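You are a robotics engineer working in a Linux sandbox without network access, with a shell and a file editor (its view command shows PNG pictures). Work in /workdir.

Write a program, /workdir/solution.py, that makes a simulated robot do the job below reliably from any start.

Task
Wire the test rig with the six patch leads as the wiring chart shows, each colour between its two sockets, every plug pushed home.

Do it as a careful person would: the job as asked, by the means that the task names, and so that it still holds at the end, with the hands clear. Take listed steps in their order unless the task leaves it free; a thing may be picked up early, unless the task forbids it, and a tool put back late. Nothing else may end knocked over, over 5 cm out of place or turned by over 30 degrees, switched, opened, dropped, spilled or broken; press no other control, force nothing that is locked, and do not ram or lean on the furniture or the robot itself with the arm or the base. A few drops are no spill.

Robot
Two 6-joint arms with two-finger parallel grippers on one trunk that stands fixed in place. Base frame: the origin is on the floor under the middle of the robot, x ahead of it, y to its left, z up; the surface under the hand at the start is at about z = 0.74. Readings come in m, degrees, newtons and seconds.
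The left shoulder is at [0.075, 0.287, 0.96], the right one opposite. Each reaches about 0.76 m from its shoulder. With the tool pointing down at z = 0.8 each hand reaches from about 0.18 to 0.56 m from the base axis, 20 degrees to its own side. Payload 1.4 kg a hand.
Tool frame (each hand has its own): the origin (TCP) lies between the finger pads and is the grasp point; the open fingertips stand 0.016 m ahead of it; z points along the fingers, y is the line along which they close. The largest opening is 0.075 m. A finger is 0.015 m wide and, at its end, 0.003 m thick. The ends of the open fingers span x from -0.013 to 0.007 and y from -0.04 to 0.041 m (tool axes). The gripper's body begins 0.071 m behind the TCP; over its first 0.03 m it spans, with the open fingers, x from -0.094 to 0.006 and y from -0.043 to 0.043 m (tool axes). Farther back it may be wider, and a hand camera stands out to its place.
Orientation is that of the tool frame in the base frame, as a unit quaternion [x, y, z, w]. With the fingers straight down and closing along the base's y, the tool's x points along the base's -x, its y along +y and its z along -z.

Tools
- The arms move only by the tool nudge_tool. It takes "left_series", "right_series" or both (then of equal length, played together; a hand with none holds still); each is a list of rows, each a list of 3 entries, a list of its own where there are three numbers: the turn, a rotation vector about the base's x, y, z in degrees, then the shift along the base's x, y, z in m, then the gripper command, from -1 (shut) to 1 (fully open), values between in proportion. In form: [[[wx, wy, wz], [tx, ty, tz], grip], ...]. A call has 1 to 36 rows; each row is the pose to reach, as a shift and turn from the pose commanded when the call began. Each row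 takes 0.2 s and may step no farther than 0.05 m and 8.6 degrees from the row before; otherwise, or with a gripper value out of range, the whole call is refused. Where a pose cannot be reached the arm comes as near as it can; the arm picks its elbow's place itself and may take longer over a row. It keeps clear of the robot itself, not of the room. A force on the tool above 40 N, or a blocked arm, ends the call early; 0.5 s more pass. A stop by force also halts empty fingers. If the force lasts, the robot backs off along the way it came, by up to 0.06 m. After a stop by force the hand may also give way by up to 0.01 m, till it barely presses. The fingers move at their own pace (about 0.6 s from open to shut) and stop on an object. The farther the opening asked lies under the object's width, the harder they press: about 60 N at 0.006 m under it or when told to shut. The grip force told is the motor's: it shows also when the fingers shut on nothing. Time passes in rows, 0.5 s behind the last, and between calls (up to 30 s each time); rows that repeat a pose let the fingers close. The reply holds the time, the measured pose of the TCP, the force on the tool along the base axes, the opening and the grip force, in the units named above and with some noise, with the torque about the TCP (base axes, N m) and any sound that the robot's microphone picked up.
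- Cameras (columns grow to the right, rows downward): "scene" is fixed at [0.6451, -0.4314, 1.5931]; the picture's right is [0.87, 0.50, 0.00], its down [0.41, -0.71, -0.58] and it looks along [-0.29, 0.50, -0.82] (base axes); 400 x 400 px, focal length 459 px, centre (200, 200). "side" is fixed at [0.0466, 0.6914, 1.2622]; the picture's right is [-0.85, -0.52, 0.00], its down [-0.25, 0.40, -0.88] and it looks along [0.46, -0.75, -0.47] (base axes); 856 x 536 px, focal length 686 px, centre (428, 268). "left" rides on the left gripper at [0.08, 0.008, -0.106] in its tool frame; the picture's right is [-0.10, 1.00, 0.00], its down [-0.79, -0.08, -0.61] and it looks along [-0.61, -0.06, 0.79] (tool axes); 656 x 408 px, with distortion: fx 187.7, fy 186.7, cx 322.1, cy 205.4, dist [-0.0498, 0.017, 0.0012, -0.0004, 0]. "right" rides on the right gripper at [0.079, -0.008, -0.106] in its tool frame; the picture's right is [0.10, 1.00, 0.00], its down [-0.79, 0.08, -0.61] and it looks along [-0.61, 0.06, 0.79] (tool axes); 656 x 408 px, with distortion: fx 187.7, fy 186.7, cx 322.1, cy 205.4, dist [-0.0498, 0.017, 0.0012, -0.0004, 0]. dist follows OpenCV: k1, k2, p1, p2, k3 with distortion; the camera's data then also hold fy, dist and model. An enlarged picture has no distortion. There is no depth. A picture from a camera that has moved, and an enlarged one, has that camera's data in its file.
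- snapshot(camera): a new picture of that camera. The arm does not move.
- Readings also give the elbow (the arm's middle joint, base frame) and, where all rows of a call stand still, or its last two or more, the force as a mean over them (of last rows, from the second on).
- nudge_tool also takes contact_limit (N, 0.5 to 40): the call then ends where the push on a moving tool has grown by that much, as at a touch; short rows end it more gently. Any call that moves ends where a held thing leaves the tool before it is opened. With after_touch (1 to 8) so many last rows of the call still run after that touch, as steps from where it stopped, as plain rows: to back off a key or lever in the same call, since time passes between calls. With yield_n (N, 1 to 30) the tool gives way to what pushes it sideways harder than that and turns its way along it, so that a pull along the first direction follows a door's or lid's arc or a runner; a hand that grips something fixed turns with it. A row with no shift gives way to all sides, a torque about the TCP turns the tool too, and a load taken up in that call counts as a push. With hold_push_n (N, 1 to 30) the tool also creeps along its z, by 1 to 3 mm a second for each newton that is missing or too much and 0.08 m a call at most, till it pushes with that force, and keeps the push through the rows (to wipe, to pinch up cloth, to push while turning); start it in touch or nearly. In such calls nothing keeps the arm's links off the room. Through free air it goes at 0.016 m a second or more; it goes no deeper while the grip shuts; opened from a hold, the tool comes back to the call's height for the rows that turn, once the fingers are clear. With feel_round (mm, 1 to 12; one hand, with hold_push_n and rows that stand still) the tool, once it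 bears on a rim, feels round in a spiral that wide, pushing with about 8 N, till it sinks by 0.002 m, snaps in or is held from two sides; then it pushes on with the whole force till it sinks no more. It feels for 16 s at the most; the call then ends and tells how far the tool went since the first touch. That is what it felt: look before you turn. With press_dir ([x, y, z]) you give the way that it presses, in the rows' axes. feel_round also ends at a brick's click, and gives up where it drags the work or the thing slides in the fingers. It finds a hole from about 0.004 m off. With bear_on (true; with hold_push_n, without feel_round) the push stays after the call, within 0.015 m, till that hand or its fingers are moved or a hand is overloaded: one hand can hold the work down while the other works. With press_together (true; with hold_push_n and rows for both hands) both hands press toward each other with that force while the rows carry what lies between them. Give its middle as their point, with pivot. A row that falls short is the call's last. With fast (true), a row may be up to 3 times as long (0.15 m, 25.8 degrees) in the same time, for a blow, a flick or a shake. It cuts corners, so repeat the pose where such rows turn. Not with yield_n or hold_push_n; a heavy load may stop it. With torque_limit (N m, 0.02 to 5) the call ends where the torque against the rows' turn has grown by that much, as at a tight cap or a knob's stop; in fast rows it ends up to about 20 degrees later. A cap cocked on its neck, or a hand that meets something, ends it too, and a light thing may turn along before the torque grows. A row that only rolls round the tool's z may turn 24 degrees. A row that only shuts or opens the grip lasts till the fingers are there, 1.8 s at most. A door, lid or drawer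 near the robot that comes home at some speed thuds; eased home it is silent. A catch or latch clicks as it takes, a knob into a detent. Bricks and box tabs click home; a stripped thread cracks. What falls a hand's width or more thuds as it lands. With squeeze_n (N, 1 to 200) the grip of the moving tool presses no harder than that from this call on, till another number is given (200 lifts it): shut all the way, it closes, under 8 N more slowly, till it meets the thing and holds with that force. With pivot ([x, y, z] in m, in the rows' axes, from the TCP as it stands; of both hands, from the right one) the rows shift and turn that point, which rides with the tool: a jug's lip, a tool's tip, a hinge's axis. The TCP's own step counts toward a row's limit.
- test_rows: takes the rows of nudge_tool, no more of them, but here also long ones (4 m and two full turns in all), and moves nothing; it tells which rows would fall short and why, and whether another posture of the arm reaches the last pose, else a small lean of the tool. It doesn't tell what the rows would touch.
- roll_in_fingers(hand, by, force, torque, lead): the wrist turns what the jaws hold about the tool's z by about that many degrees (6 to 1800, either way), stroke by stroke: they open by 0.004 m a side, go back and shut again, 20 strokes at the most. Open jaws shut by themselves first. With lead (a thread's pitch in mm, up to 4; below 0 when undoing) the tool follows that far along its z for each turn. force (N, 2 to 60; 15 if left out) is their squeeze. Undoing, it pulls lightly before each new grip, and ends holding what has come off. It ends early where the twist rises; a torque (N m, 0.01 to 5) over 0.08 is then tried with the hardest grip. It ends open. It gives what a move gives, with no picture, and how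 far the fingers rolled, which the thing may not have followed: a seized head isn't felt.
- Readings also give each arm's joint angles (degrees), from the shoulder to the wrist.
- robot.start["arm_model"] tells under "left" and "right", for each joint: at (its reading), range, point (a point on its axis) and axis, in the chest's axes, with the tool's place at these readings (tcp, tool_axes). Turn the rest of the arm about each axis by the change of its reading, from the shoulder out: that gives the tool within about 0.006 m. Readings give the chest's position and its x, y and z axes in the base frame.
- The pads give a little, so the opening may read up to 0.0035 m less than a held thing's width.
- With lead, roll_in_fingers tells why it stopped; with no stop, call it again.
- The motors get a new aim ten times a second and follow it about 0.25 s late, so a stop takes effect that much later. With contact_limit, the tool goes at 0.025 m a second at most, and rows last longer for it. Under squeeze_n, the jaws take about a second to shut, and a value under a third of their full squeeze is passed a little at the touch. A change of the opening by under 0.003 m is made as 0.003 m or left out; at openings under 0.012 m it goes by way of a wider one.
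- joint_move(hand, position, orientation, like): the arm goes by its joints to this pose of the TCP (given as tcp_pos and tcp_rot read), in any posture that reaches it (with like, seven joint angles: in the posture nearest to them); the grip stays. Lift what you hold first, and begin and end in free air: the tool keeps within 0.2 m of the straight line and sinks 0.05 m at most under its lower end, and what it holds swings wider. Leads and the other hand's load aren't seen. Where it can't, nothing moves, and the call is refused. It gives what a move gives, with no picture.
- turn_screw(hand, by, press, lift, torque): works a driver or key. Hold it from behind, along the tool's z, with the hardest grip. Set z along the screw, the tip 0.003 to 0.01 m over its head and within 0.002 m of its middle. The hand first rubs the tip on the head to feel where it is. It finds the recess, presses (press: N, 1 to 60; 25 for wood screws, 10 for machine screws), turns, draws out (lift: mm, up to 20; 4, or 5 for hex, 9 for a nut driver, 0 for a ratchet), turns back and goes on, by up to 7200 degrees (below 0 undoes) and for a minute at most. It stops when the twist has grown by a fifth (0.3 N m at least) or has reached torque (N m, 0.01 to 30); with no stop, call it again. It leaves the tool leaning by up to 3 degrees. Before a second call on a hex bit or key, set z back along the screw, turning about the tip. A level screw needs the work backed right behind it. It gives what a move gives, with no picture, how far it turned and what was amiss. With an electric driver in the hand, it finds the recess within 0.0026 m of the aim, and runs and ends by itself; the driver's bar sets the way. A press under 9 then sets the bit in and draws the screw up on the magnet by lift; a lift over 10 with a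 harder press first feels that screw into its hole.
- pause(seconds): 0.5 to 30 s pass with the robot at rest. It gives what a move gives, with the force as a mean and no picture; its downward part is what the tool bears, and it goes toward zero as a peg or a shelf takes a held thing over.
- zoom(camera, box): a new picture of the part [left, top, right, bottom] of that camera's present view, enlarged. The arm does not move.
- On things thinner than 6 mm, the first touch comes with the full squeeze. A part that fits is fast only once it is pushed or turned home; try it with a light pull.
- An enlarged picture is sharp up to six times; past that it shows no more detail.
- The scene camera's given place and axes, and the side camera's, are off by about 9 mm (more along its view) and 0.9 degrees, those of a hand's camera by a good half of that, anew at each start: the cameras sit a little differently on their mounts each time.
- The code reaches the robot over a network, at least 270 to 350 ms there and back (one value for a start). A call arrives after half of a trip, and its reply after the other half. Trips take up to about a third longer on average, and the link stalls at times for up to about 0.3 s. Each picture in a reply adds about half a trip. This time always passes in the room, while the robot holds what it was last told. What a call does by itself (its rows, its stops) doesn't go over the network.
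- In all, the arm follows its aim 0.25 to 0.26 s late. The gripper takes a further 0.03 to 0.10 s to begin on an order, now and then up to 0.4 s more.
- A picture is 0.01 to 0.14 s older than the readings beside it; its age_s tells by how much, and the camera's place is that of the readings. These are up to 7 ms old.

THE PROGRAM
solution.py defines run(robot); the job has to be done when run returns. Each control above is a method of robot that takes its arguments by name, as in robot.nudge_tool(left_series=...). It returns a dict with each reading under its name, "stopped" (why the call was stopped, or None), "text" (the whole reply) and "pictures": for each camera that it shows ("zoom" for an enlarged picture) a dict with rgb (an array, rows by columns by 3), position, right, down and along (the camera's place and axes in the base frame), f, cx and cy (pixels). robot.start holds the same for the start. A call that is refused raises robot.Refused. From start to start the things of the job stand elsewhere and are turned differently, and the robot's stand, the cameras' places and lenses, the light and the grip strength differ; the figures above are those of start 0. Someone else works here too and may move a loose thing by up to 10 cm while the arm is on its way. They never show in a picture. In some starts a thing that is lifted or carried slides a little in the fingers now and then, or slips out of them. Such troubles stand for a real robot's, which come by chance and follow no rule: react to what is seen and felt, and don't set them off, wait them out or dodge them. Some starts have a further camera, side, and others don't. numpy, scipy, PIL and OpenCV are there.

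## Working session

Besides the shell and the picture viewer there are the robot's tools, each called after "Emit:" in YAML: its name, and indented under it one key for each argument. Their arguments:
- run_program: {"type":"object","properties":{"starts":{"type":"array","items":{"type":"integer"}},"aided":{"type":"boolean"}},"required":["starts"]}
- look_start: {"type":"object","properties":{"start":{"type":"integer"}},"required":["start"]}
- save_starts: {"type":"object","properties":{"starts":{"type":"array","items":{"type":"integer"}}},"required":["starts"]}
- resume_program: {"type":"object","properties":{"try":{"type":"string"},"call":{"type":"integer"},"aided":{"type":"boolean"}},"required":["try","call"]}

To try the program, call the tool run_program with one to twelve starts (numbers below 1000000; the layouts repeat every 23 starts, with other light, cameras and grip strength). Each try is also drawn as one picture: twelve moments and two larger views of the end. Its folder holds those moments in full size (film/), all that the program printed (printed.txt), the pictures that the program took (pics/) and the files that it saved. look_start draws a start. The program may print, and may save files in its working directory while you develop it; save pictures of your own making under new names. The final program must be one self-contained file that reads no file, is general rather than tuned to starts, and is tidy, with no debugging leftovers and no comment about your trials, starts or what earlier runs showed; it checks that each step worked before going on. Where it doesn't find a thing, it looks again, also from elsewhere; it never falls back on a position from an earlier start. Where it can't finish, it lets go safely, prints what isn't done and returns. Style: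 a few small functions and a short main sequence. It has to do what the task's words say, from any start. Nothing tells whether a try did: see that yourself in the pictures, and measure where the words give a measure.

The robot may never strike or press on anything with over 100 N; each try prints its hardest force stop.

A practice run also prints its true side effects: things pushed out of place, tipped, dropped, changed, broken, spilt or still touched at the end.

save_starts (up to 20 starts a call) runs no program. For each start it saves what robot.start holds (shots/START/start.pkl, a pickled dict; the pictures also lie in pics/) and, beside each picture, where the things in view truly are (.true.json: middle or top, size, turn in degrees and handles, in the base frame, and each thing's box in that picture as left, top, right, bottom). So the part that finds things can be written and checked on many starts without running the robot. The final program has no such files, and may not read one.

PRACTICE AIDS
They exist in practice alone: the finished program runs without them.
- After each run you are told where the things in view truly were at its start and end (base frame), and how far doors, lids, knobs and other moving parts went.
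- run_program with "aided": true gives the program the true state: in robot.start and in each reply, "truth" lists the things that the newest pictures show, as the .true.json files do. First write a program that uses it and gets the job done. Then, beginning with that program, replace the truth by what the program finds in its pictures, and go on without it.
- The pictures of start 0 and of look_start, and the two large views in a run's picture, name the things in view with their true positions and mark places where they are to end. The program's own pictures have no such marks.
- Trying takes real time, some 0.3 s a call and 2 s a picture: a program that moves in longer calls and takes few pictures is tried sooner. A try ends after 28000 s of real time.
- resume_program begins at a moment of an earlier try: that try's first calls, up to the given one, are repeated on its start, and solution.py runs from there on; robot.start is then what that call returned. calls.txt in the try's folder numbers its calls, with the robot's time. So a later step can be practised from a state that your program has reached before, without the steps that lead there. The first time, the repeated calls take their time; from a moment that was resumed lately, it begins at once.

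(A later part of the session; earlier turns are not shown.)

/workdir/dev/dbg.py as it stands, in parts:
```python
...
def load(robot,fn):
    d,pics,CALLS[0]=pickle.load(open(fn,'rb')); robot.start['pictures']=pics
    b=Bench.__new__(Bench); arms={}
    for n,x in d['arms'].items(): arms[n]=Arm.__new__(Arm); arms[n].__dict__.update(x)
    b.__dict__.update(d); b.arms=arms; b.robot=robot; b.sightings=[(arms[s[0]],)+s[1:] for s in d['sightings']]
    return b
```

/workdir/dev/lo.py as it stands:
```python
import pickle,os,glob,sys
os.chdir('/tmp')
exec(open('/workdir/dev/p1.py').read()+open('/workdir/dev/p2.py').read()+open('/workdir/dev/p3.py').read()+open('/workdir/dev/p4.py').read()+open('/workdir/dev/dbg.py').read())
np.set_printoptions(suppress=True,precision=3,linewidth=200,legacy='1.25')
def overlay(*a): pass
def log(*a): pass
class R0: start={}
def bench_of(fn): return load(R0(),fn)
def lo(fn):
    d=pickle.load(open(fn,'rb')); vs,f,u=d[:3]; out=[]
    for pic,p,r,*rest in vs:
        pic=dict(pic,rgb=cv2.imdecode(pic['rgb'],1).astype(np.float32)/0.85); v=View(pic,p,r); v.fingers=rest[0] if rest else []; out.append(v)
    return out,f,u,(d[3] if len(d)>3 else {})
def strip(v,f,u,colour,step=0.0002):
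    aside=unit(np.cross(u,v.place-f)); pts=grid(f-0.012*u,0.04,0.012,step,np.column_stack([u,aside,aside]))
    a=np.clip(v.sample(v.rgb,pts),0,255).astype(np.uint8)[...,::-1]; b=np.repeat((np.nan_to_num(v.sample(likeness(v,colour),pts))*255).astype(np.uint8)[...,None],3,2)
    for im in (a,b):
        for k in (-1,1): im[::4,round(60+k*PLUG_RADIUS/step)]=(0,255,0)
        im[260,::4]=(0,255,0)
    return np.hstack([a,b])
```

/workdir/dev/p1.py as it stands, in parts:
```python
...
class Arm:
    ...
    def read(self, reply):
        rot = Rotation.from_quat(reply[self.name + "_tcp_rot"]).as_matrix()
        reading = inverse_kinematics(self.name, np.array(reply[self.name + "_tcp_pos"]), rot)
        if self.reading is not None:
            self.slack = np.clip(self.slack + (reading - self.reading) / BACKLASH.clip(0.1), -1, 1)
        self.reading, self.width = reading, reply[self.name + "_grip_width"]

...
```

```bash
cd /workdir; cat dev/p3.py
```

```text
# ---------------------------------------------------------------- finding loose plugs and picking them up

# A lying plug's axis passes through this point of the tool, so far behind the body's front.
PAD, REAR_GRIP = np.array([0.001, 0.0, 0.0105]), 0.0245
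HOVER = 0.06 * Z


class Setback(Exception):
    """A step did not work."""


class NoPlug(Setback):
    """No loose plug lies where a hand can take it."""


def require(condition, otherwise):
    if not condition:
        raise Setback(otherwise)


def slant(way):
    """How many degrees a direction in the tool's axes points from the fingers toward the camera's side."""
    return np.degrees(np.arctan2(way[..., 0], way[..., 2]))


def look_round(bench, name, spot):
    """A wide picture of the table round a spot, from the named hand if the spot is on its side."""
    name = name if spot[1] * SIDE[name] > -0.1 else OTHER[name]
    yaw, lean = choices(range(120, 241, 15), range(-30, 16, 5))
    places, rots = looking_at(spot, leaning(yaw, lean), 0.32)
    best = np.argmin(bench.strain(name, places, rots, gap=0.08) + abs(lean - 10) / 200 + abs(yaw - 180) / 1000)
    bench.bring(name, (places[best], rots[best]))
    return bench.look(name, spot, 0.16)


def loose_plugs(bench, view, colour, spot, half):
    """What looks like a plug of this colour round the spot and is not one that stands in a socket."""
    standing = [view.at_level(bench.socket(socket) + 0.015 * Z, spot[2]) for socket, each in bench.wired.items()
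                if each == colour]
    return [(match, middle, way) for match, middle, way in lying_plugs(view, colour, spot, half)
            if all(distance(middle, each) > 0.02 for each in standing) and bench.to_rig(middle)[0] < CHART_FOOT + 0.05]


def table_spots(bench):
    return [bench.on_table((x, bench.rig[1] / 2 + y)) for y in (0.0, -0.26, 0.28) for x in (0.3, 0.52)]


def survey_table(bench):
    """Notes where each lead's plugs lie and which way they point; two side by side count for more."""
    best = {}
    for spot in table_spots(bench):
        view = look_round(bench, "left" if spot[1] > 0 else "right", spot)
        for colour in COLOURS:
            plugs = loose_plugs(bench, view, colour, spot, 0.2)[:4]
            for match, middle, way in plugs:
                score = match + sum(each - 0.6 for each, other, other_way in plugs
                                    if each > 0.6 and 0 < distance(middle, other) < 0.05 and abs(way @ other_way) > 0.8)
                if score > best.get(colour, 0):
                    best[colour], bench.lying[colour] = score, (middle, way)
    log({c: (round(best[c], 2), m[:2].round(3).tolist()) for c, (m, w) in bench.lying.items()})  #D


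def regrippable(way):
    """Whether a plug that points this way in the fingers leaves its front free for the other hand."""
    return abs(slant(way) - 18) < 83


def best_grasp(bench, name, front, way):
    """The strain and the pose of the best hold on a lying plug's rear."""
    about, lean, roll = choices((0, 180), range(-35, 16, 5), (0, -12, 12))
    rots = turn(np.outer(roll, way)) @ leaning(np.degrees(np.arctan2(way[1], way[0])) + about, lean)
    places = front - REAR_GRIP * way - rots @ PAD
    cost = (np.maximum(bench.strain(name, places, rots, gap=0.008), bench.strain(name, places + HOVER, rots))
            + abs(lean) / 400 + abs(roll) / 100 + 0.5 * ~regrippable(way @ rots))
    return cost.min(), (places[cost.argmin()], rots[cost.argmin()])


def locate(bench, views, colour, near):
    """A loose plug's front and direction from two close views, or None; it may lie raised or tilted."""
    fronts, ways, doubt = [], [], []
    rise, tilt, slide, flip = (each[:, None] for each in choices(np.arange(-4, 56, 2) / 1000, range(-20, 71, 10),
                                                                 np.arange(-6, 7, 2) / 1000, (1, -1)))
    for view in views:
        for _, middle, way in loose_plugs(bench, view, colour, near, 0.07)[:2]:
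            ways.append(turn(tilt * flip * unit(np.cross(way, middle - view.place))) @ way * flip)
            fronts.append(view.at_level(middle, middle[2] + rise) + (BODY_LENGTH / 2 + slide) * ways[-1])
            doubt.append((abs(rise) * 2 + abs(tilt) / 500 + 3 * distance(middle, near))[:, 0])
    if not fronts:
        return None

    def on_the_table(front, way):
        return 0.7 * np.arcsinh([(front[2] - near[2]) / 0.001, way[2] / 0.05])

    front, way, match, end = fit_plug(views, colour, *map(np.concatenate, (fronts, ways, doubt)), on_the_table)
    log('  located', front, way, 'up', front[2] - near[2], match, end)  #D
    return (front, way) if match > 0.62 and end > 0.3 else None


def look_closely(bench, name, colour, middle, way):
    """Looks from two sides at what seemed a plug; tells its front and direction, or None if it is none."""
    bench.arms[name].opening = OPEN
    place, rot = best_grasp(bench, name, middle + BODY_LENGTH / 2 * way, way)[1]
    asides, views = place + HOVER + np.outer((0.07, -0.07), rot[:, 1]), []
    for viewpoint in (asides[bench.strain(name, asides, np.array([rot, rot]), 30, 0.06).argmin()], place + HOVER):
        bench.bring(name, (viewpoint, rot))
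        views.append(bench.look(name, middle, 0.055))
    return locate(bench, views, colour, middle)


def pick(bench, name, front, way):
    """Picks a lying plug up by its rear."""
    arm = bench.arms[name]
    place, rot = best_grasp(bench, name, front, way)[1]
    if np.linalg.norm(turn_between(arm.pose()[1], rot)) > 20 or distance(arm.pose()[0], place + HOVER) > 0.025:
        bench.travel(**{name: (place + HOVER, rot)})
    error = bench.settle(name, (place + 0.014 * Z, rot), 0.002)
    require(error < 0.005, "the hand does not get to the plug")
    bench.move(name, (place, rot), 0.005)
    bench.grip(name, SHUT)
    log('  shut', bench.reply['time'], name, slant(way @ rot), error, (arm.pose()[0] - place) * 1000, arm.width)  #D
    place, rot = arm.pose()
    arm.plug = (front - place) @ rot * [1, 0, 1], unit(way @ rot * [1, 0, 1])
    if not arm.holds():
        bench.grip(name, OPEN)
    bench.shift(name, HOVER)
    require(arm.holds(), "the fingers missed the plug")


def fetch(bench, name, colour, spots):
    """Looks round these spots for a loose plug and picks it up, with the named hand if it reaches; tells the hand."""
    tried = []
    for spot in spots:
        options = []
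        for match, middle, way in loose_plugs(bench, look_round(bench, name, spot), colour, spot, 0.2)[:5]:
            costs = {hand: best_grasp(bench, hand, middle + BODY_LENGTH / 2 * way, way)[0] for hand in SIDE}
            hand = min(SIDE, key=lambda hand: costs[hand] + 0.6 * (hand != name))
            if match > 0.6: log('  option', np.float64(match), middle[:2], way[:2].round(2), hand, costs[hand])  #D
            if match > 0.6 and costs[hand] < 1:
                options.append((costs[hand] + 0.3 * (hand != name) - 3 * match + distance(middle, spots[0])
                                + 2 * abs(bench.to_rig(middle)[1] - RIG_MIDDLE[1]) + bench.variety(), hand, middle, way))
        for _, hand, middle, way in sorted(options, key=lambda option: option[0])[:2]:
            if all(distance(middle, each) > 0.012 for each in tried):
                tried.append(middle)
                plug = look_closely(bench, hand, colour, middle, way)
                if plug and best_grasp(bench, hand, *plug)[0] < 1:
                    bench.lying[colour] = bench.on_table(plug[0]), plug[1]
                    pick(bench, hand, *plug)
                    return hand
    raise NoPlug("no loose plug lies within reach")


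# ---------------------------------------------------------------- laying leads out

def forward_hands():
    """Many tool axes with the fingers pointing ahead and more or less down."""
    yaw, pitch, roll = (each[:, None] for each in choices(range(-40, 41, 10), range(105, 161, 9), range(-170, 181, 10)))
    return turn(yaw * Z) @ turn(pitch * Y) @ turn(roll * Z)


def before_rig(bench, y):
    """A spot on the strip of table between the robot and the rig."""
    return bench.on_table((max(bench.rig[0] - 0.17, 0.265), y))


def crowding(bench, colour, spot):
    """0 for a spot well away from the other loose leads, and 1 for one on them."""
    gaps = [distance(spot, middle - behind * way) for other, (middle, way) in bench.lying.items() if other != colour
            for behind in (-0.02, 0.0, 0.04, 0.08, 0.12, 0.16)]
    return max(0, 1 - min(gaps, default=1) / 0.07)


def hanging(bench, name, spot, way):
    """The cost and the pose of the hand that hangs the held lead over this spot, its cable leaving the hand this way."""
    arm, rots = bench.arms[name], forward_hands()
    rears = rots @ -arm.plug[1]
    places = spot + 0.36 * Z - 0.065 * rears - rots @ (arm.plug[0] - REAR_GRIP * arm.plug[1])
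    cost = bench.strain(name, places, rots) + 0.3 * (1 - rears @ way) + 0.05 * np.linalg.norm(rots - arm.pose()[1], axis=(1, 2))
    return cost.min(), (places[cost.argmin()], rots[cost.argmin()])


def lay_out(bench, name, colour, spot, way):
    """Lifts the held lead till it hangs free, and sets its other plug down on this spot, to point this way."""
    arm = bench.arms[name]
    strain, lifted = hanging(bench, name, before_rig(bench, arm.pose()[0][1]), way)
    cost, pose = hanging(bench, name, spot, way)
    log('  lay out', name, spot[:2], way[:2], cost, pose[0], pose[1] @ -arm.plug[1], pose[1][:, 0])  #D
    if strain < 0.8 and distance(lifted[0], pose[0]) > 0.1:
        bench.bring(name, lifted)
    bench.bring(name, pose)
    bench.shift(name, -0.05 * Z, 0.012)
    scene(bench, spot + 0.12 * Z, 0.3)  #D
    bench.lying[colour] = spot, way
    require(arm.holds(), "the plug slipped out")


def lay_down(bench, name, colour, taker, near):
    """Lays the held plug on the table before the rig, near this y, where the taker can pick it up."""
    arm, options = bench.arms[name], []
    front, way = arm.plug
    lean = np.clip(np.sign(slant(way)) * 90 - slant(way), -35, 15)
    for y, yaw in itertools.product(near + np.arange(-0.12, 0.121, 0.03), range(75, 286, 15)):
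        spot, rot = before_rig(bench, y), leaning(yaw, lean)
        lowest = min((rot @ point)[2] for point in (front + PIN_LENGTH * way + 0.004 * Z @ rot, front, PAD))
        place = spot - rot @ (front - 0.015 * way) * [1, 1, 0] - (lowest - 0.002) * Z
        lying = unit(rot @ way * [1, 1, 0])
        cost = (bench.strain(name, place, rot, gap=0.015) + bench.strain(name, place + HOVER, rot) + 3 * abs(y - near)
                + best_grasp(bench, taker, spot + 0.015 * lying, lying)[0] + 0.5 * crowding(bench, colour, spot)
                + 0.1 * np.linalg.norm(rot - arm.pose()[1]) + 0.3 * abs(lying[0]) + bench.variety())
        options.append((cost, (spot, lying), place, rot))
    _, bench.lying[colour], place, rot = min(options, key=lambda option: option[0])
    log('  lay down', name, _, *bench.lying[colour])  #D
    bench.bring(name, (place + HOVER, rot))
    bench.move(name, (place, rot), 0.015)
    bench.grip(name, OPEN)
    bench.shift(name, HOVER)


# ---------------------------------------------------------------- turning a plug in the fingers

def end_on(degrees):
    """The hold for plugging in, with this slant: the body's front and the pin's direction in the tool's axes."""
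    way = turn(np.multiply.outer(degrees, Y)) @ Z
    return np.array([0.001, 0.0, 0.016]) + 0.013 * way, way


def measure_held(arm, colour, views, twists):
    """Finds from views, given in the tool's axes, how the plug lies in the fingers; tells whether it was seen."""
    front, way = arm.plug
    grip, across = front - 0.02 * way, np.cross(Y, way)
    twist, slide, shift = choices(twists, range(-10, 11), range(-5, 6))
    ways = turn(np.outer(twist, Y)) @ way
    fronts = grip + (0.02 + slide[:, None] / 1000) * ways + np.outer(shift / 1000, across)

    def as_expected(found, found_way):
        moved = 1000 * (found - 0.02 * found_way - grip)
        return [150 * found[1], 1000 * found_way[1], np.arcsinh(moved @ across), 0.3 * np.arcsinh(moved @ way),
                np.arcsinh(20 * found_way @ across)]

    doubt = abs(twist) / 150 + abs(slide) / 100 + abs(shift) / 40
    *plug, match, end = fit_plug(views, colour, fronts, ways, doubt, as_expected)
    log('  held', (plug[0] - front) * 1000, 'slant', round(slant(way), 1), round(slant(plug[1]), 1), match, end)  #D
    if end > 0.3:
        arm.plug = plug
    return end > 0.3


def look_at_held(bench, name, camera):
    """A picture of the plug in the named hand, in that hand's axes."""
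    arm = bench.arms[name]
    return bench.look(camera, carried(arm.plug[0], *arm.pose())[0], 0.04).relative(*arm.pose())


def vise(pose, plug, side):
    """The helping hand's pose that grips, from this side, the front of a plug held by a hand at this pose."""
    front, way = plug
    rot = axes(-way, unit(side * (Y - way * way[..., 1:2])))
    return pose[0] + (pose[1] @ (front - rot @ [-0.002, 0.0, 0.011])[..., None])[..., 0], pose[1] @ rot


def backed(pose, length):
    return pose[0] - length * pose[1][..., 2], pose[1]


def meeting(bench, name, hold, near):
    """A pose for the holding hand at which the other can take the plug and turn it, and the side it comes from."""
    arm, helper, rots = bench.arms[name], bench.arms[OTHER[name]], forward_hands()
    spots = np.column_stack(choices(np.arange(0.28, 0.47, 0.03), np.arange(-0.2, 0.21, 0.04), (0.87, 0.9)))
    best = (np.inf,)
    for spot in sorted(spots, key=lambda spot: distance(spot, near)):
        if 4 * distance(spot, near) > best[0]:
            break
        for side in (1, -1):
            pose = spot + 0 * rots[:, 0], rots
            grips = [vise(pose, plug, side) for plug in (arm.plug, hold)]
            margin = np.min([arm.margin(*pose)] + [helper.margin(*backed(grip, back)) for grip in grips for back in (0, 0.05)], axis=0)
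            keep = np.argsort(-margin)[:80]
            gap = np.min([bench.clearance(places[keep], turns[keep]) for places, turns in [pose] + grips], axis=0)
            cost = (np.maximum(1 - margin[keep] / 15, 0) ** 2 + np.maximum(1 - gap / 0.07, 0) ** 2) * 3 + 4 * distance(spot, near)
            best = min(best, (cost.min(), (spot, rots[keep[cost.argmin()]]), side), key=lambda option: option[0])
    log('  meeting', best[0], near, best[1][0], best[1][1][:, 2], best[2])  #D
    return best[1:]


def rolling(pose, start, hold, side, count):
    """The helping hand's poses that turn a plug about its rear from one hold to another."""
    parts = np.arange(1, count + 1)[:, None] / count
    ways = turn(parts * (slant(hold[1]) - slant(start[1])) * Y) @ start[1]
    rears = (1 - parts) * (start[0] - 0.025 * start[1]) + parts * (hold[0] - 0.025 * hold[1])
    return vise(pose, (rears + (0.025 + 0.006 * np.sin(np.pi * parts)) * ways, ways), side)


def regrip(bench, name, colour, hold, near):
    """The other hand holds the plug by its front and turns it, so that this hand can take it end-on."""
    arm, helper = bench.arms[name], bench.arms[OTHER[name]]
    pose, side = meeting(bench, name, hold, near)
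    helper.opening = OPEN
    bench.bring(name, pose)
    bench.travel(**{helper.name: backed(vise(pose, arm.plug, side), 0.05)})
    require(arm.holds(), "the plug slipped out")
    views = [look_at_held(bench, name, camera) for camera in SIDE]
    require(measure_held(arm, colour, views, range(-32, 33, 4)), "the plug is not seen in the fingers")
    error = bench.settle(helper.name, vise(arm.pose(), arm.plug, side))
    require(error < 0.005, "the helping hand does not get to the plug")
    helper.plug = (carried(arm.plug[0], *arm.pose())[0] - helper.pose()[0]) @ helper.pose()[1] * [1, 0, 1], -X
    bench.grip(helper.name, SHUT)
    log('  vise', bench.reply['time'], error, helper.plug[0], helper.width); scene(bench, pose[0], 0.3)  #D
    require(helper.holds(), "the helping hand missed the plug")
    bench.grip(name, 0.028)
    bench.follow({helper.name: functools.partial(rolling, arm.pose(), arm.plug, hold, side)}, 10)
    rot = vise(arm.pose(), hold, side)[1]
    error = bench.settle(helper.name, (carried(hold[0], *arm.pose())[0] - rot @ helper.plug[0], rot))
    arm.plug = (carried(helper.plug[0], *helper.pose())[0] - arm.pose()[0]) @ arm.pose()[1] * [1, 0, 1], hold[1]
    bench.grip(name, SHUT)
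    log('  regrip', bench.reply['time'], error, (arm.plug[0] - hold[0]) * 1000, arm.width)  #D
    require(arm.holds(), "the plug was missed in changing the grip")
    bench.grip(helper.name, OPEN)
    bench.move(helper.name, backed(helper.pose(), 0.05))


# ---------------------------------------------------------------- plugging in

# The pushes (N) that set a pin in and send a plug home, the later ones with a rocking of the plug (degrees).
FIRST_PUSH = 11
PUSHES = [(22, 0 * Z), (27, 0 * Z)] + [(force, size * heading(angle)) for force, size in ((30, 2), (33, 4))
                                       for angle in (0, 180, 90, 270, 45, 225, 135, 315)]
SEARCHED = grid(np.zeros(3), 0.005, 0.005, 0.0005).reshape(-1, 3)


def stance(bench, name, socket):
    """The cost, the plug's slant and the hand's heading for plugging into this socket with this hand."""
    hole = bench.socket(socket)
    degrees, yaw = choices(range(20, 46, 5), range(110, 251, 10))
    rots = leaning(yaw, -degrees)
    places = hole - (rots @ end_on(degrees)[0][..., None])[..., 0]
    facing = np.degrees(np.arctan2(*(hole - arm_base(name))[1::-1])) + 180
    cost = (bench.strain(name, places, rots, gap=0.006) + 2 * bench.strain(name, places + 0.08 * Z, rots, 14)
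            + (degrees - 20) / 60 + abs(yaw - facing) / 300 + abs(yaw - 180 - bench.rig[3]) / 600 + bench.variety(len(yaw)) / 2)
    return cost.min(), degrees[cost.argmin()], yaw[cost.argmin()]


def upright(arm, yaw, tips, rocked=0 * Z):
    """The tool's poses that have the held plug upright with its pin's tip at these points."""
    front, way = arm.plug
    rot = turn(rocked) @ leaning(yaw, -slant(way))
    return tips - rot @ (front + PIN_LENGTH * way), rot + 0 * tips[..., None]


def pin_tip(arm):
    """Where the held plug's tip is, allowing for what the gears give under a push."""
    place, rot = arm.pose_at(arm.reading - GEAR_GIVE * (arm.command - arm.reading) / MOTOR_GIVE)
    return place + rot @ (arm.plug[0] + PIN_LENGTH * arm.plug[1])


def push(bench, name, yaw, tip, force, rocked=0 * Z):
    """Presses the held plug down so that it bears with this force once its tip has got to this point."""
    arm = bench.arms[name]
    joints = arm.joints_for(*upright(arm, yaw, tip, rocked))
    command = joints + levers(name, joints, tip, -force * Z) * (MOTOR_GIVE + GEAR_GIVE)
    rows = int(abs(command - arm.command).max() / 1.2) + 3
    bench.play({name: list(np.linspace(arm.command, command, rows)[1:]) + [command] * 2})
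    log('  push', bench.reply['time'], force, rocked[:2].round(), (pin_tip(arm) - tip) @ turn(yaw * Z) * 1000, bench.reply[name + '_force'], arm.width)  #D
    return pin_tip(arm)


def sight_socket(bench, view, socket):
    """Where a socket is as this view shows it, going by its own ring or a clearer one near it."""
    hole = bench.socket(socket)
    best, shift = 0.72, 0 * Z
    for place in map(bench.socket, SOCKETS.keys() - bench.wired.keys()):
        if distance(place, hole) < 0.07:
            ring, match = ring_middle(view, place)
            if match - 2 * distance(place, hole) > best:
                best, shift = match - 2 * distance(place, hole), ring - place
    log('  ring', shift * 1000, best)  #D
    return hole + shift


def next_aim(misses):
    """Where beside its seen place the hole most likely is, after the pin missed it at these offsets."""
    chance = (1 + (np.linalg.norm(SEARCHED, axis=1) / 0.002) ** 2) ** -3
    for miss in misses:
        chance *= 1 - 0.9 * np.exp(-(distance(SEARCHED, miss) / 0.0015) ** 2)
    return SEARCHED[chance.argmax()]


def enter(bench, name, colour, socket, yaw):
    """Sets the held plug's pin into the socket and tells where the hole is.

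    The pin comes in along the camera's line of sight, so that a misjudged distance does not matter."""
    arm, hole, misses, drift = bench.arms[name], bench.socket(socket), [], 0 * Z
    bench.bring(name, upright(arm, yaw, hole + HOVER))
    views = [look_at_held(bench, name, name)]
    sight = hole - carried(arm.mount[0], *upright(arm, yaw, hole))[0]
    sight /= -sight[2]
    for attempt in range(12):
        require(arm.holds(), "the plug slipped out")
        if attempt % 4 == 0:
            bench.move(name, upright(arm, yaw, hole - 0.008 * sight + 0.008 * Z), 0.012)
            view = bench.look(name, hole + 0.005 * Z, 0.05)
            measure_held(arm, colour, views + [view.relative(*arm.pose())], (0,))
            hole, views = sight_socket(bench, view, socket), []
        aim = hole + next_aim(misses) - drift
        bench.move(name, upright(arm, yaw, aim - 0.008 * sight), 0.004)
        bench.play({name: arm.commands(*upright(arm, yaw, aim + np.outer(np.linspace(-0.0065, 0.003, 7), sight)))})
        tip = carried(arm.plug[0] + PIN_LENGTH * arm.plug[1], *arm.pose())[0]
        landed = tip + (tip[2] - hole[2]) * sight
        log('  down', attempt, (aim + drift - hole) @ turn(yaw * Z) * 1000, (landed - hole) @ turn(yaw * Z) * 1000, (tip[2] - hole[2]) * 1000)  #D
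        tip = push(bench, name, yaw, np.r_[(tip + aim)[:2] / 2, hole[2] - 0.006], FIRST_PUSH)
        if tip[2] < hole[2] - 0.004:
            log('  in', attempt, (tip - hole) @ turn(yaw * Z) * 1000)  #D
            return np.r_[tip[:2], hole[2]]
        misses.append(landed - hole)
        drift += 0.6 * np.clip(landed - aim - drift, -0.003, 0.003)
    raise Setback("the pin did not find the socket")


def gap_under(bench, name, colour, socket):
    """How far the body of the plug in this socket stands above the box, or None if no plug is seen there."""
    view, hole, gaps = bench.look(name, bench.socket(socket) + 0.008 * Z, 0.05), bench.socket(socket), np.arange(-2, 14) / 1000

    def on_axis(front, way):
        return np.r_[3000 * (front - hole)[:2], 100 * way[:2]]

    front, _, match, end = fit_plug([view], colour, hole + np.outer(gaps, Z), np.outer(0 * gaps - 1, Z), 10 * abs(gaps), on_axis)
    log('  gap', (front - hole) * 1000, match, end)  #D
    return front[2] - hole[2] if end > 0.3 else None


def press_home(bench, name, yaw, hole):
    """Pushes the held plug, whose pin is in the hole, till it snaps home; tells whether it did."""
    for force, rocked in PUSHES:
        push(bench, name, yaw, hole - 0.015 * Z, force, rocked)
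        if bench.snapped() > len(bench.wired):
            break
    push(bench, name, yaw, hole - 0.0135 * Z, 2)
    return bench.snapped() > len(bench.wired)


def pull_out(bench, name, yaw, hole):
    """Pulls the held plug out of the hole, no harder than it takes."""
    for force in range(6, 37, 3):
        if push(bench, name, yaw, hole - 0.012 * Z, -force)[2] > hole[2] - 0.002:
            return bench.move(name, upright(bench.arms[name], yaw, hole + HOVER))
    push(bench, name, yaw, hole - 0.0135 * Z, 0)
    bench.grip(name, OPEN)
    bench.shift(name, 0.08 * Z, 0.02)


def plug_in(bench, name, colour, socket, yaw):
    """Sets the held plug into the socket, pushes it till it snaps home, and lets go of it."""
    hole = enter(bench, name, colour, socket, yaw)
    if not press_home(bench, name, yaw, hole):
        pull_out(bench, name, yaw, hole)
        raise Setback("the plug does not snap home")
    bench.grip(name, OPEN)
    bench.wired[socket] = colour
    gap_under(bench, name, colour, socket)
    bench.shift(name, 0.08 * Z, 0.02)


def take_standing(bench, name, socket):
    """Takes the plug that stands in this socket end-on; tells the hand's heading."""
    arm, tip = bench.arms[name], bench.socket(socket) - PIN_LENGTH * Z
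    _, degrees, yaw = stance(bench, name, socket)
    arm.plug, arm.opening = end_on(degrees), OPEN
    bench.bring(name, upright(arm, yaw, tip + 0.08 * Z))
    bench.settle(name, upright(arm, yaw, tip + 0.03 * Z))
    bench.settle(name, upright(arm, yaw, tip))
    bench.grip(name, SHUT)
    return yaw
```

```bash
cd /workdir; cat dev/sum.py; cat dev/t25.py; nproc
```

```text
import re,sys,glob
for fn in sorted(glob.glob(f'/workdir/runs/{sys.argv[1]}_*/log.txt')):
    L=open(fn).read().split('\n'); snaps=[]; pecks=[]
    for i,l in enumerate(L):
        if 'heard: snap' in l or "['heard: s" in l:
            n=next((x for x in L[i:] if x.startswith('  push')),None); snaps.append(n.split()[2] if n else '?')
        if l.startswith('  in '): pecks.append(l.split()[1])
    print(fn.split('/')[-2][4:],'snap',' '.join(snaps),'| pecks',''.join(pecks),'| picks',sum(l.startswith('  shut') for l in L),'laydowns',sum(l.startswith('  lay down') for l in L),'|',[l for l in L if l.startswith('END')],'stops',sum('stopped in' in l for l in L),'reach',sum('out of reach' in l for l in L))
    cur=''
    for l in L:
        if l.startswith('== ') and 'again' not in l: cur=' '.join(l.split()[2:5])
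        if l.startswith(('SETBACK','NO ROUTE','Traceback')): print('     ',cur,':',l[8:90])
exec(open('/workdir/dev/lo.py').read())
for run in sorted(glob.glob(f'/workdir/runs/{sys.argv[1]}_*')):
    b=bench_of(sorted(glob.glob(run+'/state_*.pkl'))[0]); out=[]; neg=[]
    for fn in sorted(glob.glob(run+'/o*.pkl')):
        vs,f,u,ex=lo(fn)
        if np.linalg.norm(f)>0.1 and len(vs)==1:
            h=min((b.socket(s) for s in SOCKETS),key=lambda h:distance(h,f))
            out.append('%s %.2f'%(ex['colour'][:3],rim_shown(vs[0],ex['colour'],h)))
    print(run[-7:],' '.join(out))
2
```

```bash
cd /workdir; ls shots | head -30 | tr '\n' ' '; ls shots/0 shots/0/pics; python3 - <<'E'
import json,glob
f=glob.glob('/workdir/shots/0/pics/*scene*.true.json')[0]
d=json.load(open(f))
for t in (d if isinstance(d,list) else d.get('things',d)): print(str(t)[:230])
E
ls runs | tail -12; ls runs/025_start39 | grep -v '^o[0-9]' | tr '\n' ' '
```

```text
0 1 10 11 12 13 14 15 16 17 18 19 2 20 21 22 3 4 5 6 7 8 9 shots/0:
pics
start.pkl

shots/0/pics:
000_left.json
000_left.png
000_left.true.json
000_right.json
000_right.png
000_right.true.json
000_scene.json
000_scene.png
000_scene.true.json
000_side.json
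000_side.png
000_side.true.json
{'name': 'red patch lead', 'centre': [0.254, -0.335, 0.742], 'corners': [[0.192, -0.361, 0.742], [0.206, -0.382, 0.742], [0.329, -0.304, 0.746], [0.31, -0.276, 0.746]], 'top_z': 0.746, 'box': [1, 320, 82, 347]}
{'name': 'red plug', 'centre': [0.354, -0.288, 0.746], 'size': [0.013, 0.013, 0.046], 'yaw': 124.0, 'tilt': 90, 'foot_top_z': [0.738, 0.754], 'box': [81, 334, 111, 342]}
{'name': 'red plug', 'centre': [0.335, -0.259, 0.746], 'size': [0.013, 0.013, 0.046], 'yaw': 124.0, 'tilt': 90, 'foot_top_z': [0.738, 0.754], 'box': [82, 316, 112, 324]}
{'name': 'orange patch lead', 'centre': [0.279, 0.238, 0.742], 'corners': [[0.207, 0.235, 0.742], [0.212, 0.213, 0.742], [0.36, 0.237, 0.746], [0.354, 0.27, 0.746]], 'top_z': 0.746, 'box': [183, 134, 235, 153]}
{'name': 'orange plug', 'centre': [0.39, 0.243, 0.746], 'size': [0.013, 0.013, 0.046], 'yaw': 101.0, 'tilt': 90, 'foot_top_z': [0.738, 0.754], 'box': [231, 151, 253, 158]}
{'name': 'orange plug', 'centre': [0.383, 0.276, 0.746], 'size': [0.013, 0.013, 0.046], 'yaw': 101.0, 'tilt': 90, 'foot_top_z': [0.738, 0.754], 'box': [235, 141, 256, 148]}
{'name': 'black patch lead', 'centre': [0.371, -0.047, 0.744], 'corners': [[0.334, 0.021, 0.746], [0.365, -0.111, 0.742], [0.401, -0.102, 0.747], [0.365, 0.035, 0.746]], 'top_z': 0.748, 'box': [154, 212, 192, 273]}
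{'name': 'black plug', 'centre': [0.353, 0.063, 0.746], 'size': [0.013, 0.013, 0.046], 'yaw': -157.0, 'tilt': 90, 'foot_top_z': [0.738, 0.754], 'box': [189, 194, 196, 214]}
{'name': 'black plug', 'centre': [0.322, 0.049, 0.746], 'size': [0.013, 0.013, 0.046], 'yaw': -157.0, 'tilt': 90, 'foot_top_z': [0.738, 0.754], 'box': [174, 193, 181, 213]}
{'name': 'yellow patch lead', 'centre': [0.298, -0.048, 0.742], 'corners': [[0.263, 0.014, 0.742], [0.309, -0.129, 0.746], [0.341, -0.117, 0.746], [0.285, 0.023, 0.742]], 'top_z': 0.746, 'box': [127, 201, 160, 262]}
{'name': 'yellow plug', 'centre': [0.319, -0.157, 0.746], 'size': [0.013, 0.013, 0.046], 'yaw': 20.0, 'tilt': 90, 'foot_top_z': [0.738, 0.754], 'box': [120, 259, 129, 284]}
{'name': 'yellow plug', 'centre': [0.351, -0.145, 0.746], 'size': [0.013, 0.013, 0.046], 'yaw': 20.0, 'tilt': 90, 'foot_top_z': [0.738, 0.754], 'box': [136, 262, 145, 287]}
{'name': 'white patch lead', 'centre': [0.397, 0.208, 0.742], 'corners': [[0.33, 0.199, 0.742], [0.472, 0.186, 0.746], [0.479, 0.22, 0.746], [0.328, 0.223, 0.742]], 'top_z': 0.746, 'box': [212, 151, 273, 186]}
{'name': 'white plug', 'centre': [0.501, 0.18, 0.746], 'size': [0.013, 0.013, 0.046], 'yaw': 78.0, 'tilt': 90, 'foot_top_z': [0.738, 0.754], 'box': [264, 184, 284, 198]}
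{'name': 'white plug', 'centre': [0.508, 0.214, 0.746], 'size': [0.013, 0.013, 0.046], 'yaw': 78.0, 'tilt': 90, 'foot_top_z': [0.738, 0.754], 'box': [273, 175, 292, 189]}
{'name': 'blue patch lead', 'centre': [0.347, -0.213, 0.742], 'corners': [[0.277, -0.221, 0.742], [0.424, -0.239, 0.746], [0.428, -0.205, 0.746], [0.28, -0.195, 0.742]], 'top_z': 0.746, 'box': [87, 279, 156, 334]}
024_start0
024_start24
024_start28
024_start35
024_start38
024_start39
025_start24
025_start35
025_start38
025_start39
025_start42
025_start53
calls.txt film film.png log.txt pics plays.pkl printed.txt solution.py state_142.pkl state_196.pkl state_294.pkl state_339.pkl state_378.pkl state_423.pkl state_460.pkl state_49.pkl state_507.pkl state_545.pkl state_609.pkl state_649.pkl state_98.pkl 
```

```bash
cd /workdir; cat dev/t24.py; cat dev/lo.py; awk '/== .* black supply/,/STATE/' runs/025_start39/log.txt | cut -c1-170 | tail -32; grep -h '  ring' runs/025_*/log.txt | awk '{print $NF}' | sort -n | cut -c1-4 | tr '\n' ' '
```

```text
exec(open('/workdir/dev/lo.py').read())
rows=[]
for run in sorted(glob.glob(f'/workdir/runs/{sys.argv[1]}_*')):
    fs=sorted(glob.glob(run+'/o*.pkl')); A=[];B=[]; prev=None
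    for fn in fs:
        vs,f,u,ex=lo(fn)
        if np.linalg.norm(f)<0.1: prev=(vs[-1],f,u)
        elif len(vs)==1:
            v,pf,pu=prev
            def crop(v,p,r):
                c=v.pixels(p); s=v.focal*r/((p-v.place)@v.rot[:,2]); M=np.array([[s/65,0,c[0]-s],[0,s/65,c[1]-s]])
                return cv2.warpAffine((255*np.clip(v.rgb/255,0,1)**0.7).astype(np.uint8),M,(130,130),flags=cv2.WARP_INVERSE_MAP|cv2.INTER_LINEAR)[...,::-1]
            A.append(crop(v,pf+0.022*pu,0.025)); B.append(crop(vs[0],f*[1,1,0]+0.78*Z,0.02))
    for r in (A,B): rows.append(np.hstack((r+[0*r[0]]*13)[:13]))
cv2.imwrite('/workdir/v/a.png',np.vstack(rows))
import pickle,os,glob,sys
os.chdir('/tmp')
exec(open('/workdir/dev/p1.py').read()+open('/workdir/dev/p2.py').read()+open('/workdir/dev/p3.py').read()+open('/workdir/dev/p4.py').read()+open('/workdir/dev/dbg.py').read())
np.set_printoptions(suppress=True,precision=3,linewidth=200,legacy='1.25')
def overlay(*a): pass
def log(*a): pass
class R0: start={}
def bench_of(fn): return load(R0(),fn)
def lo(fn):
    d=pickle.load(open(fn,'rb')); vs,f,u=d[:3]; out=[]
    for pic,p,r,*rest in vs:
        pic=dict(pic,rgb=cv2.imdecode(pic['rgb'],1).astype(np.float32)/0.85); v=View(pic,p,r); v.fingers=rest[0] if rest else []; out.append(v)
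    return out,f,u,(d[3] if len(d)>3 else {})
def strip(v,f,u,colour,step=0.0002):
    aside=unit(np.cross(u,v.place-f)); pts=grid(f-0.012*u,0.04,0.012,step,np.column_stack([u,aside,aside]))
    a=np.clip(v.sample(v.rgb,pts),0,255).astype(np.uint8)[...,::-1]; b=np.repeat((np.nan_to_num(v.sample(likeness(v,colour),pts))*255).astype(np.uint8)[...,None],3,2)
    for im in (a,b):
        for k in (-1,1): im[::4,round(60+k*PLUG_RADIUS/step)]=(0,255,0)
        im[260,::4]=(0,255,0)
    return np.hstack([a,b])
  in 1 [-1.0055, 0.4626, -8.8589]
NOTE 503.2 None ['heard: snap']
  push 503.2 22 [0.0, 0.0] [1.8031, -0.841, 0.276] [-0.7, -0.2, 21.5] 0.0113
  push 506.1 2 [0.0, 0.0] [1.2159, 0.314, -2.5333] [3.0, -1.1, 1.9] 0.0113
  gap [-0.0142, -0.0203, -0.6831] 0.4822 1.0
== 510.0 black supply - left 0.0522 20 180 [0.5708, 0.1724, 0.7762]
  option 0.7933 [0.431, -0.0166] [-0.94, -0.34] left 0.5867
  option 0.618 [0.4685, -0.0556] [-0.0, -1.0] left 1.075
  located [0.4173, -0.0197, 0.7477] [-0.7755, -0.3219, -0.5431] up 0.0016 0.7377 0.875
  shut 538.8 left -62.1042 [0.0023] [-0.2381, -0.8698, 0.4464] 0.0108
  meeting 0.105 [0.3544, 0.0709, 0.88] [0.34, 0.08, 0.9] [0.6436, -0.3716, -0.6691] 1
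  held [1.6433, 1.4628, -2.3127] slant -62.1 -63.0 0.344 0.625
  vise 555.6 [0.0005] [-0.0028, 0.0, 0.0112] 0.0108
  regrip 564.6 [0.0006] [0.5141, -0.0, 0.2195] 0.0108
  held [0.0769, 0.6663, 0.1706] slant 20.0 20.0 0.1563 0.875
  ring [-0.9899, -0.5055, 0.0] 0.8978
  down 0 [0.0, 0.0, 0.0] [-0.3918, 1.5936, 0.0] 0.3044
  push 583.3 11 [0.0, 0.0] [-0.655, 0.5964, 7.7772] [2.8, -1.0, 12.8] 0.0108
  down 1 [0.0, -0.5, 0.0] [0.3678, -2.0559, 0.0] 0.0935
  push 589.8 11 [0.0, 0.0] [-0.4068, -0.9964, 7.739] [-1.4, 0.4, 13.5] 0.0108
  down 2 [0.0, 0.0, 0.0] [0.8955, 1.4892, 0.0] 0.1209
  push 596.3 11 [0.0, 0.0] [0.2696, 1.3718, 7.732] [-2.1, -0.6, 12.4] 0.0108
  down 3 [0.0, 0.0, 0.0] [0.1886, -1.014, 0.0] 0.1468
  push 602.7 11 [0.0, 0.0] [-2.0985, 0.406, -3.4389] [3.5, -1.4, 10.1] 0.0108
  in 3 [-2.1929, -0.5641, -9.4389]
  push 605.2 22 [0.0, 0.0] [1.8644, -0.6613, 3.079] [-1.8, 0.0, 23.2] 0.0108
  push 607.0 27 [0.0, 0.0] [4.2609, -1.4408, -2.1239] [-0.6, -0.1, 26.8] 0.0108
NOTE 608.9 None ['heard: snap']
  push 608.9 30 [2.0, 0.0] [4.731, -0.4009, -2.7422] [-3.3, 1.3, 28.4] 0.0108
  push 612.3 2 [0.0, 0.0] [0.4947, -1.5599, -0.582] [-1.2, -0.1, 1.6] 0.0108
  gap [-0.0, 0.0011, -0.4772] 0.144 0.375
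STATE 294 supply -
0.72 0.72 0.72 0.72 0.73 0.73 0.76 0.80 0.82 0.82 0.83 0.83 0.83 0.83 0.84 0.84 0.84 0.85 0.85 0.85 0.85 0.86 0.86 0.86 0.86 0.86 0.86 0.86 0.87 0.87 0.87 0.87 0.87 0.87 0.87 0.87 0.88 0.89 0.89 0.89 0.89 0.89 0.89 0.89 0.89 0.89 0.89 0.89 0.89 0.89 0.90 0.90 0.91 0.91 0.91 0.91 0.91 0.91 0.92 0.92 0.92 0.92 0.92 0.93 0.93 0.94 0.94 0.94 0.95 0.95 0.96 0.96 0.96 0.96 0.96 0.96 
```

```bash
cd /workdir; cat > dev/t26.py <<'E'
exec(open('/workdir/dev/lo.py').read())
run='/workdir/runs/025_start39'
fs=sorted(glob.glob(run+'/o*.pkl')); ims=[]; prev=None; n=0
for fn in fs:
    vs,f,u,ex=lo(fn)
    if np.linalg.norm(f)<0.1: prev=vs[-1]
    elif len(vs)==1:
        n+=1
        if n==4:
            ims=[(255*np.clip(v.rgb/255,0,1)**0.6).astype(np.uint8)[:,122:534,::-1] for v in (prev,vs[0])]
cv2.imwrite('/workdir/v/a.png',np.hstack(ims))
E
python3 dev/t26.py
```

```text
(no output)
```

View /workdir/v/a.png

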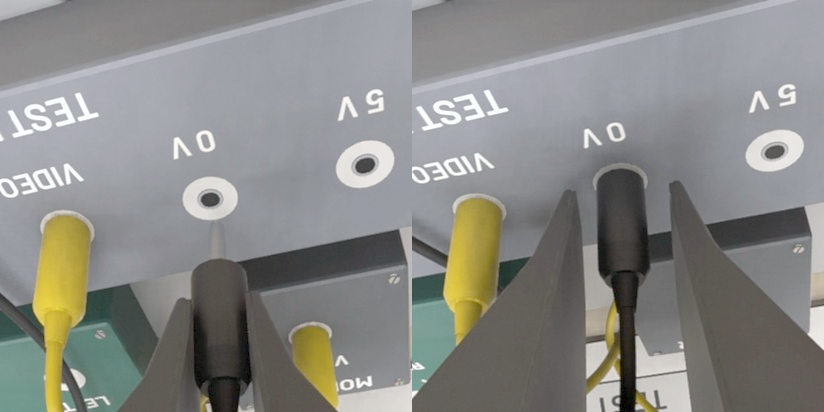

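```bash
cd /workdir; sed -i 's/n==4/n==5/' dev/t26.py; python3 dev/t26.py && echo ok
```

```text
ok
```

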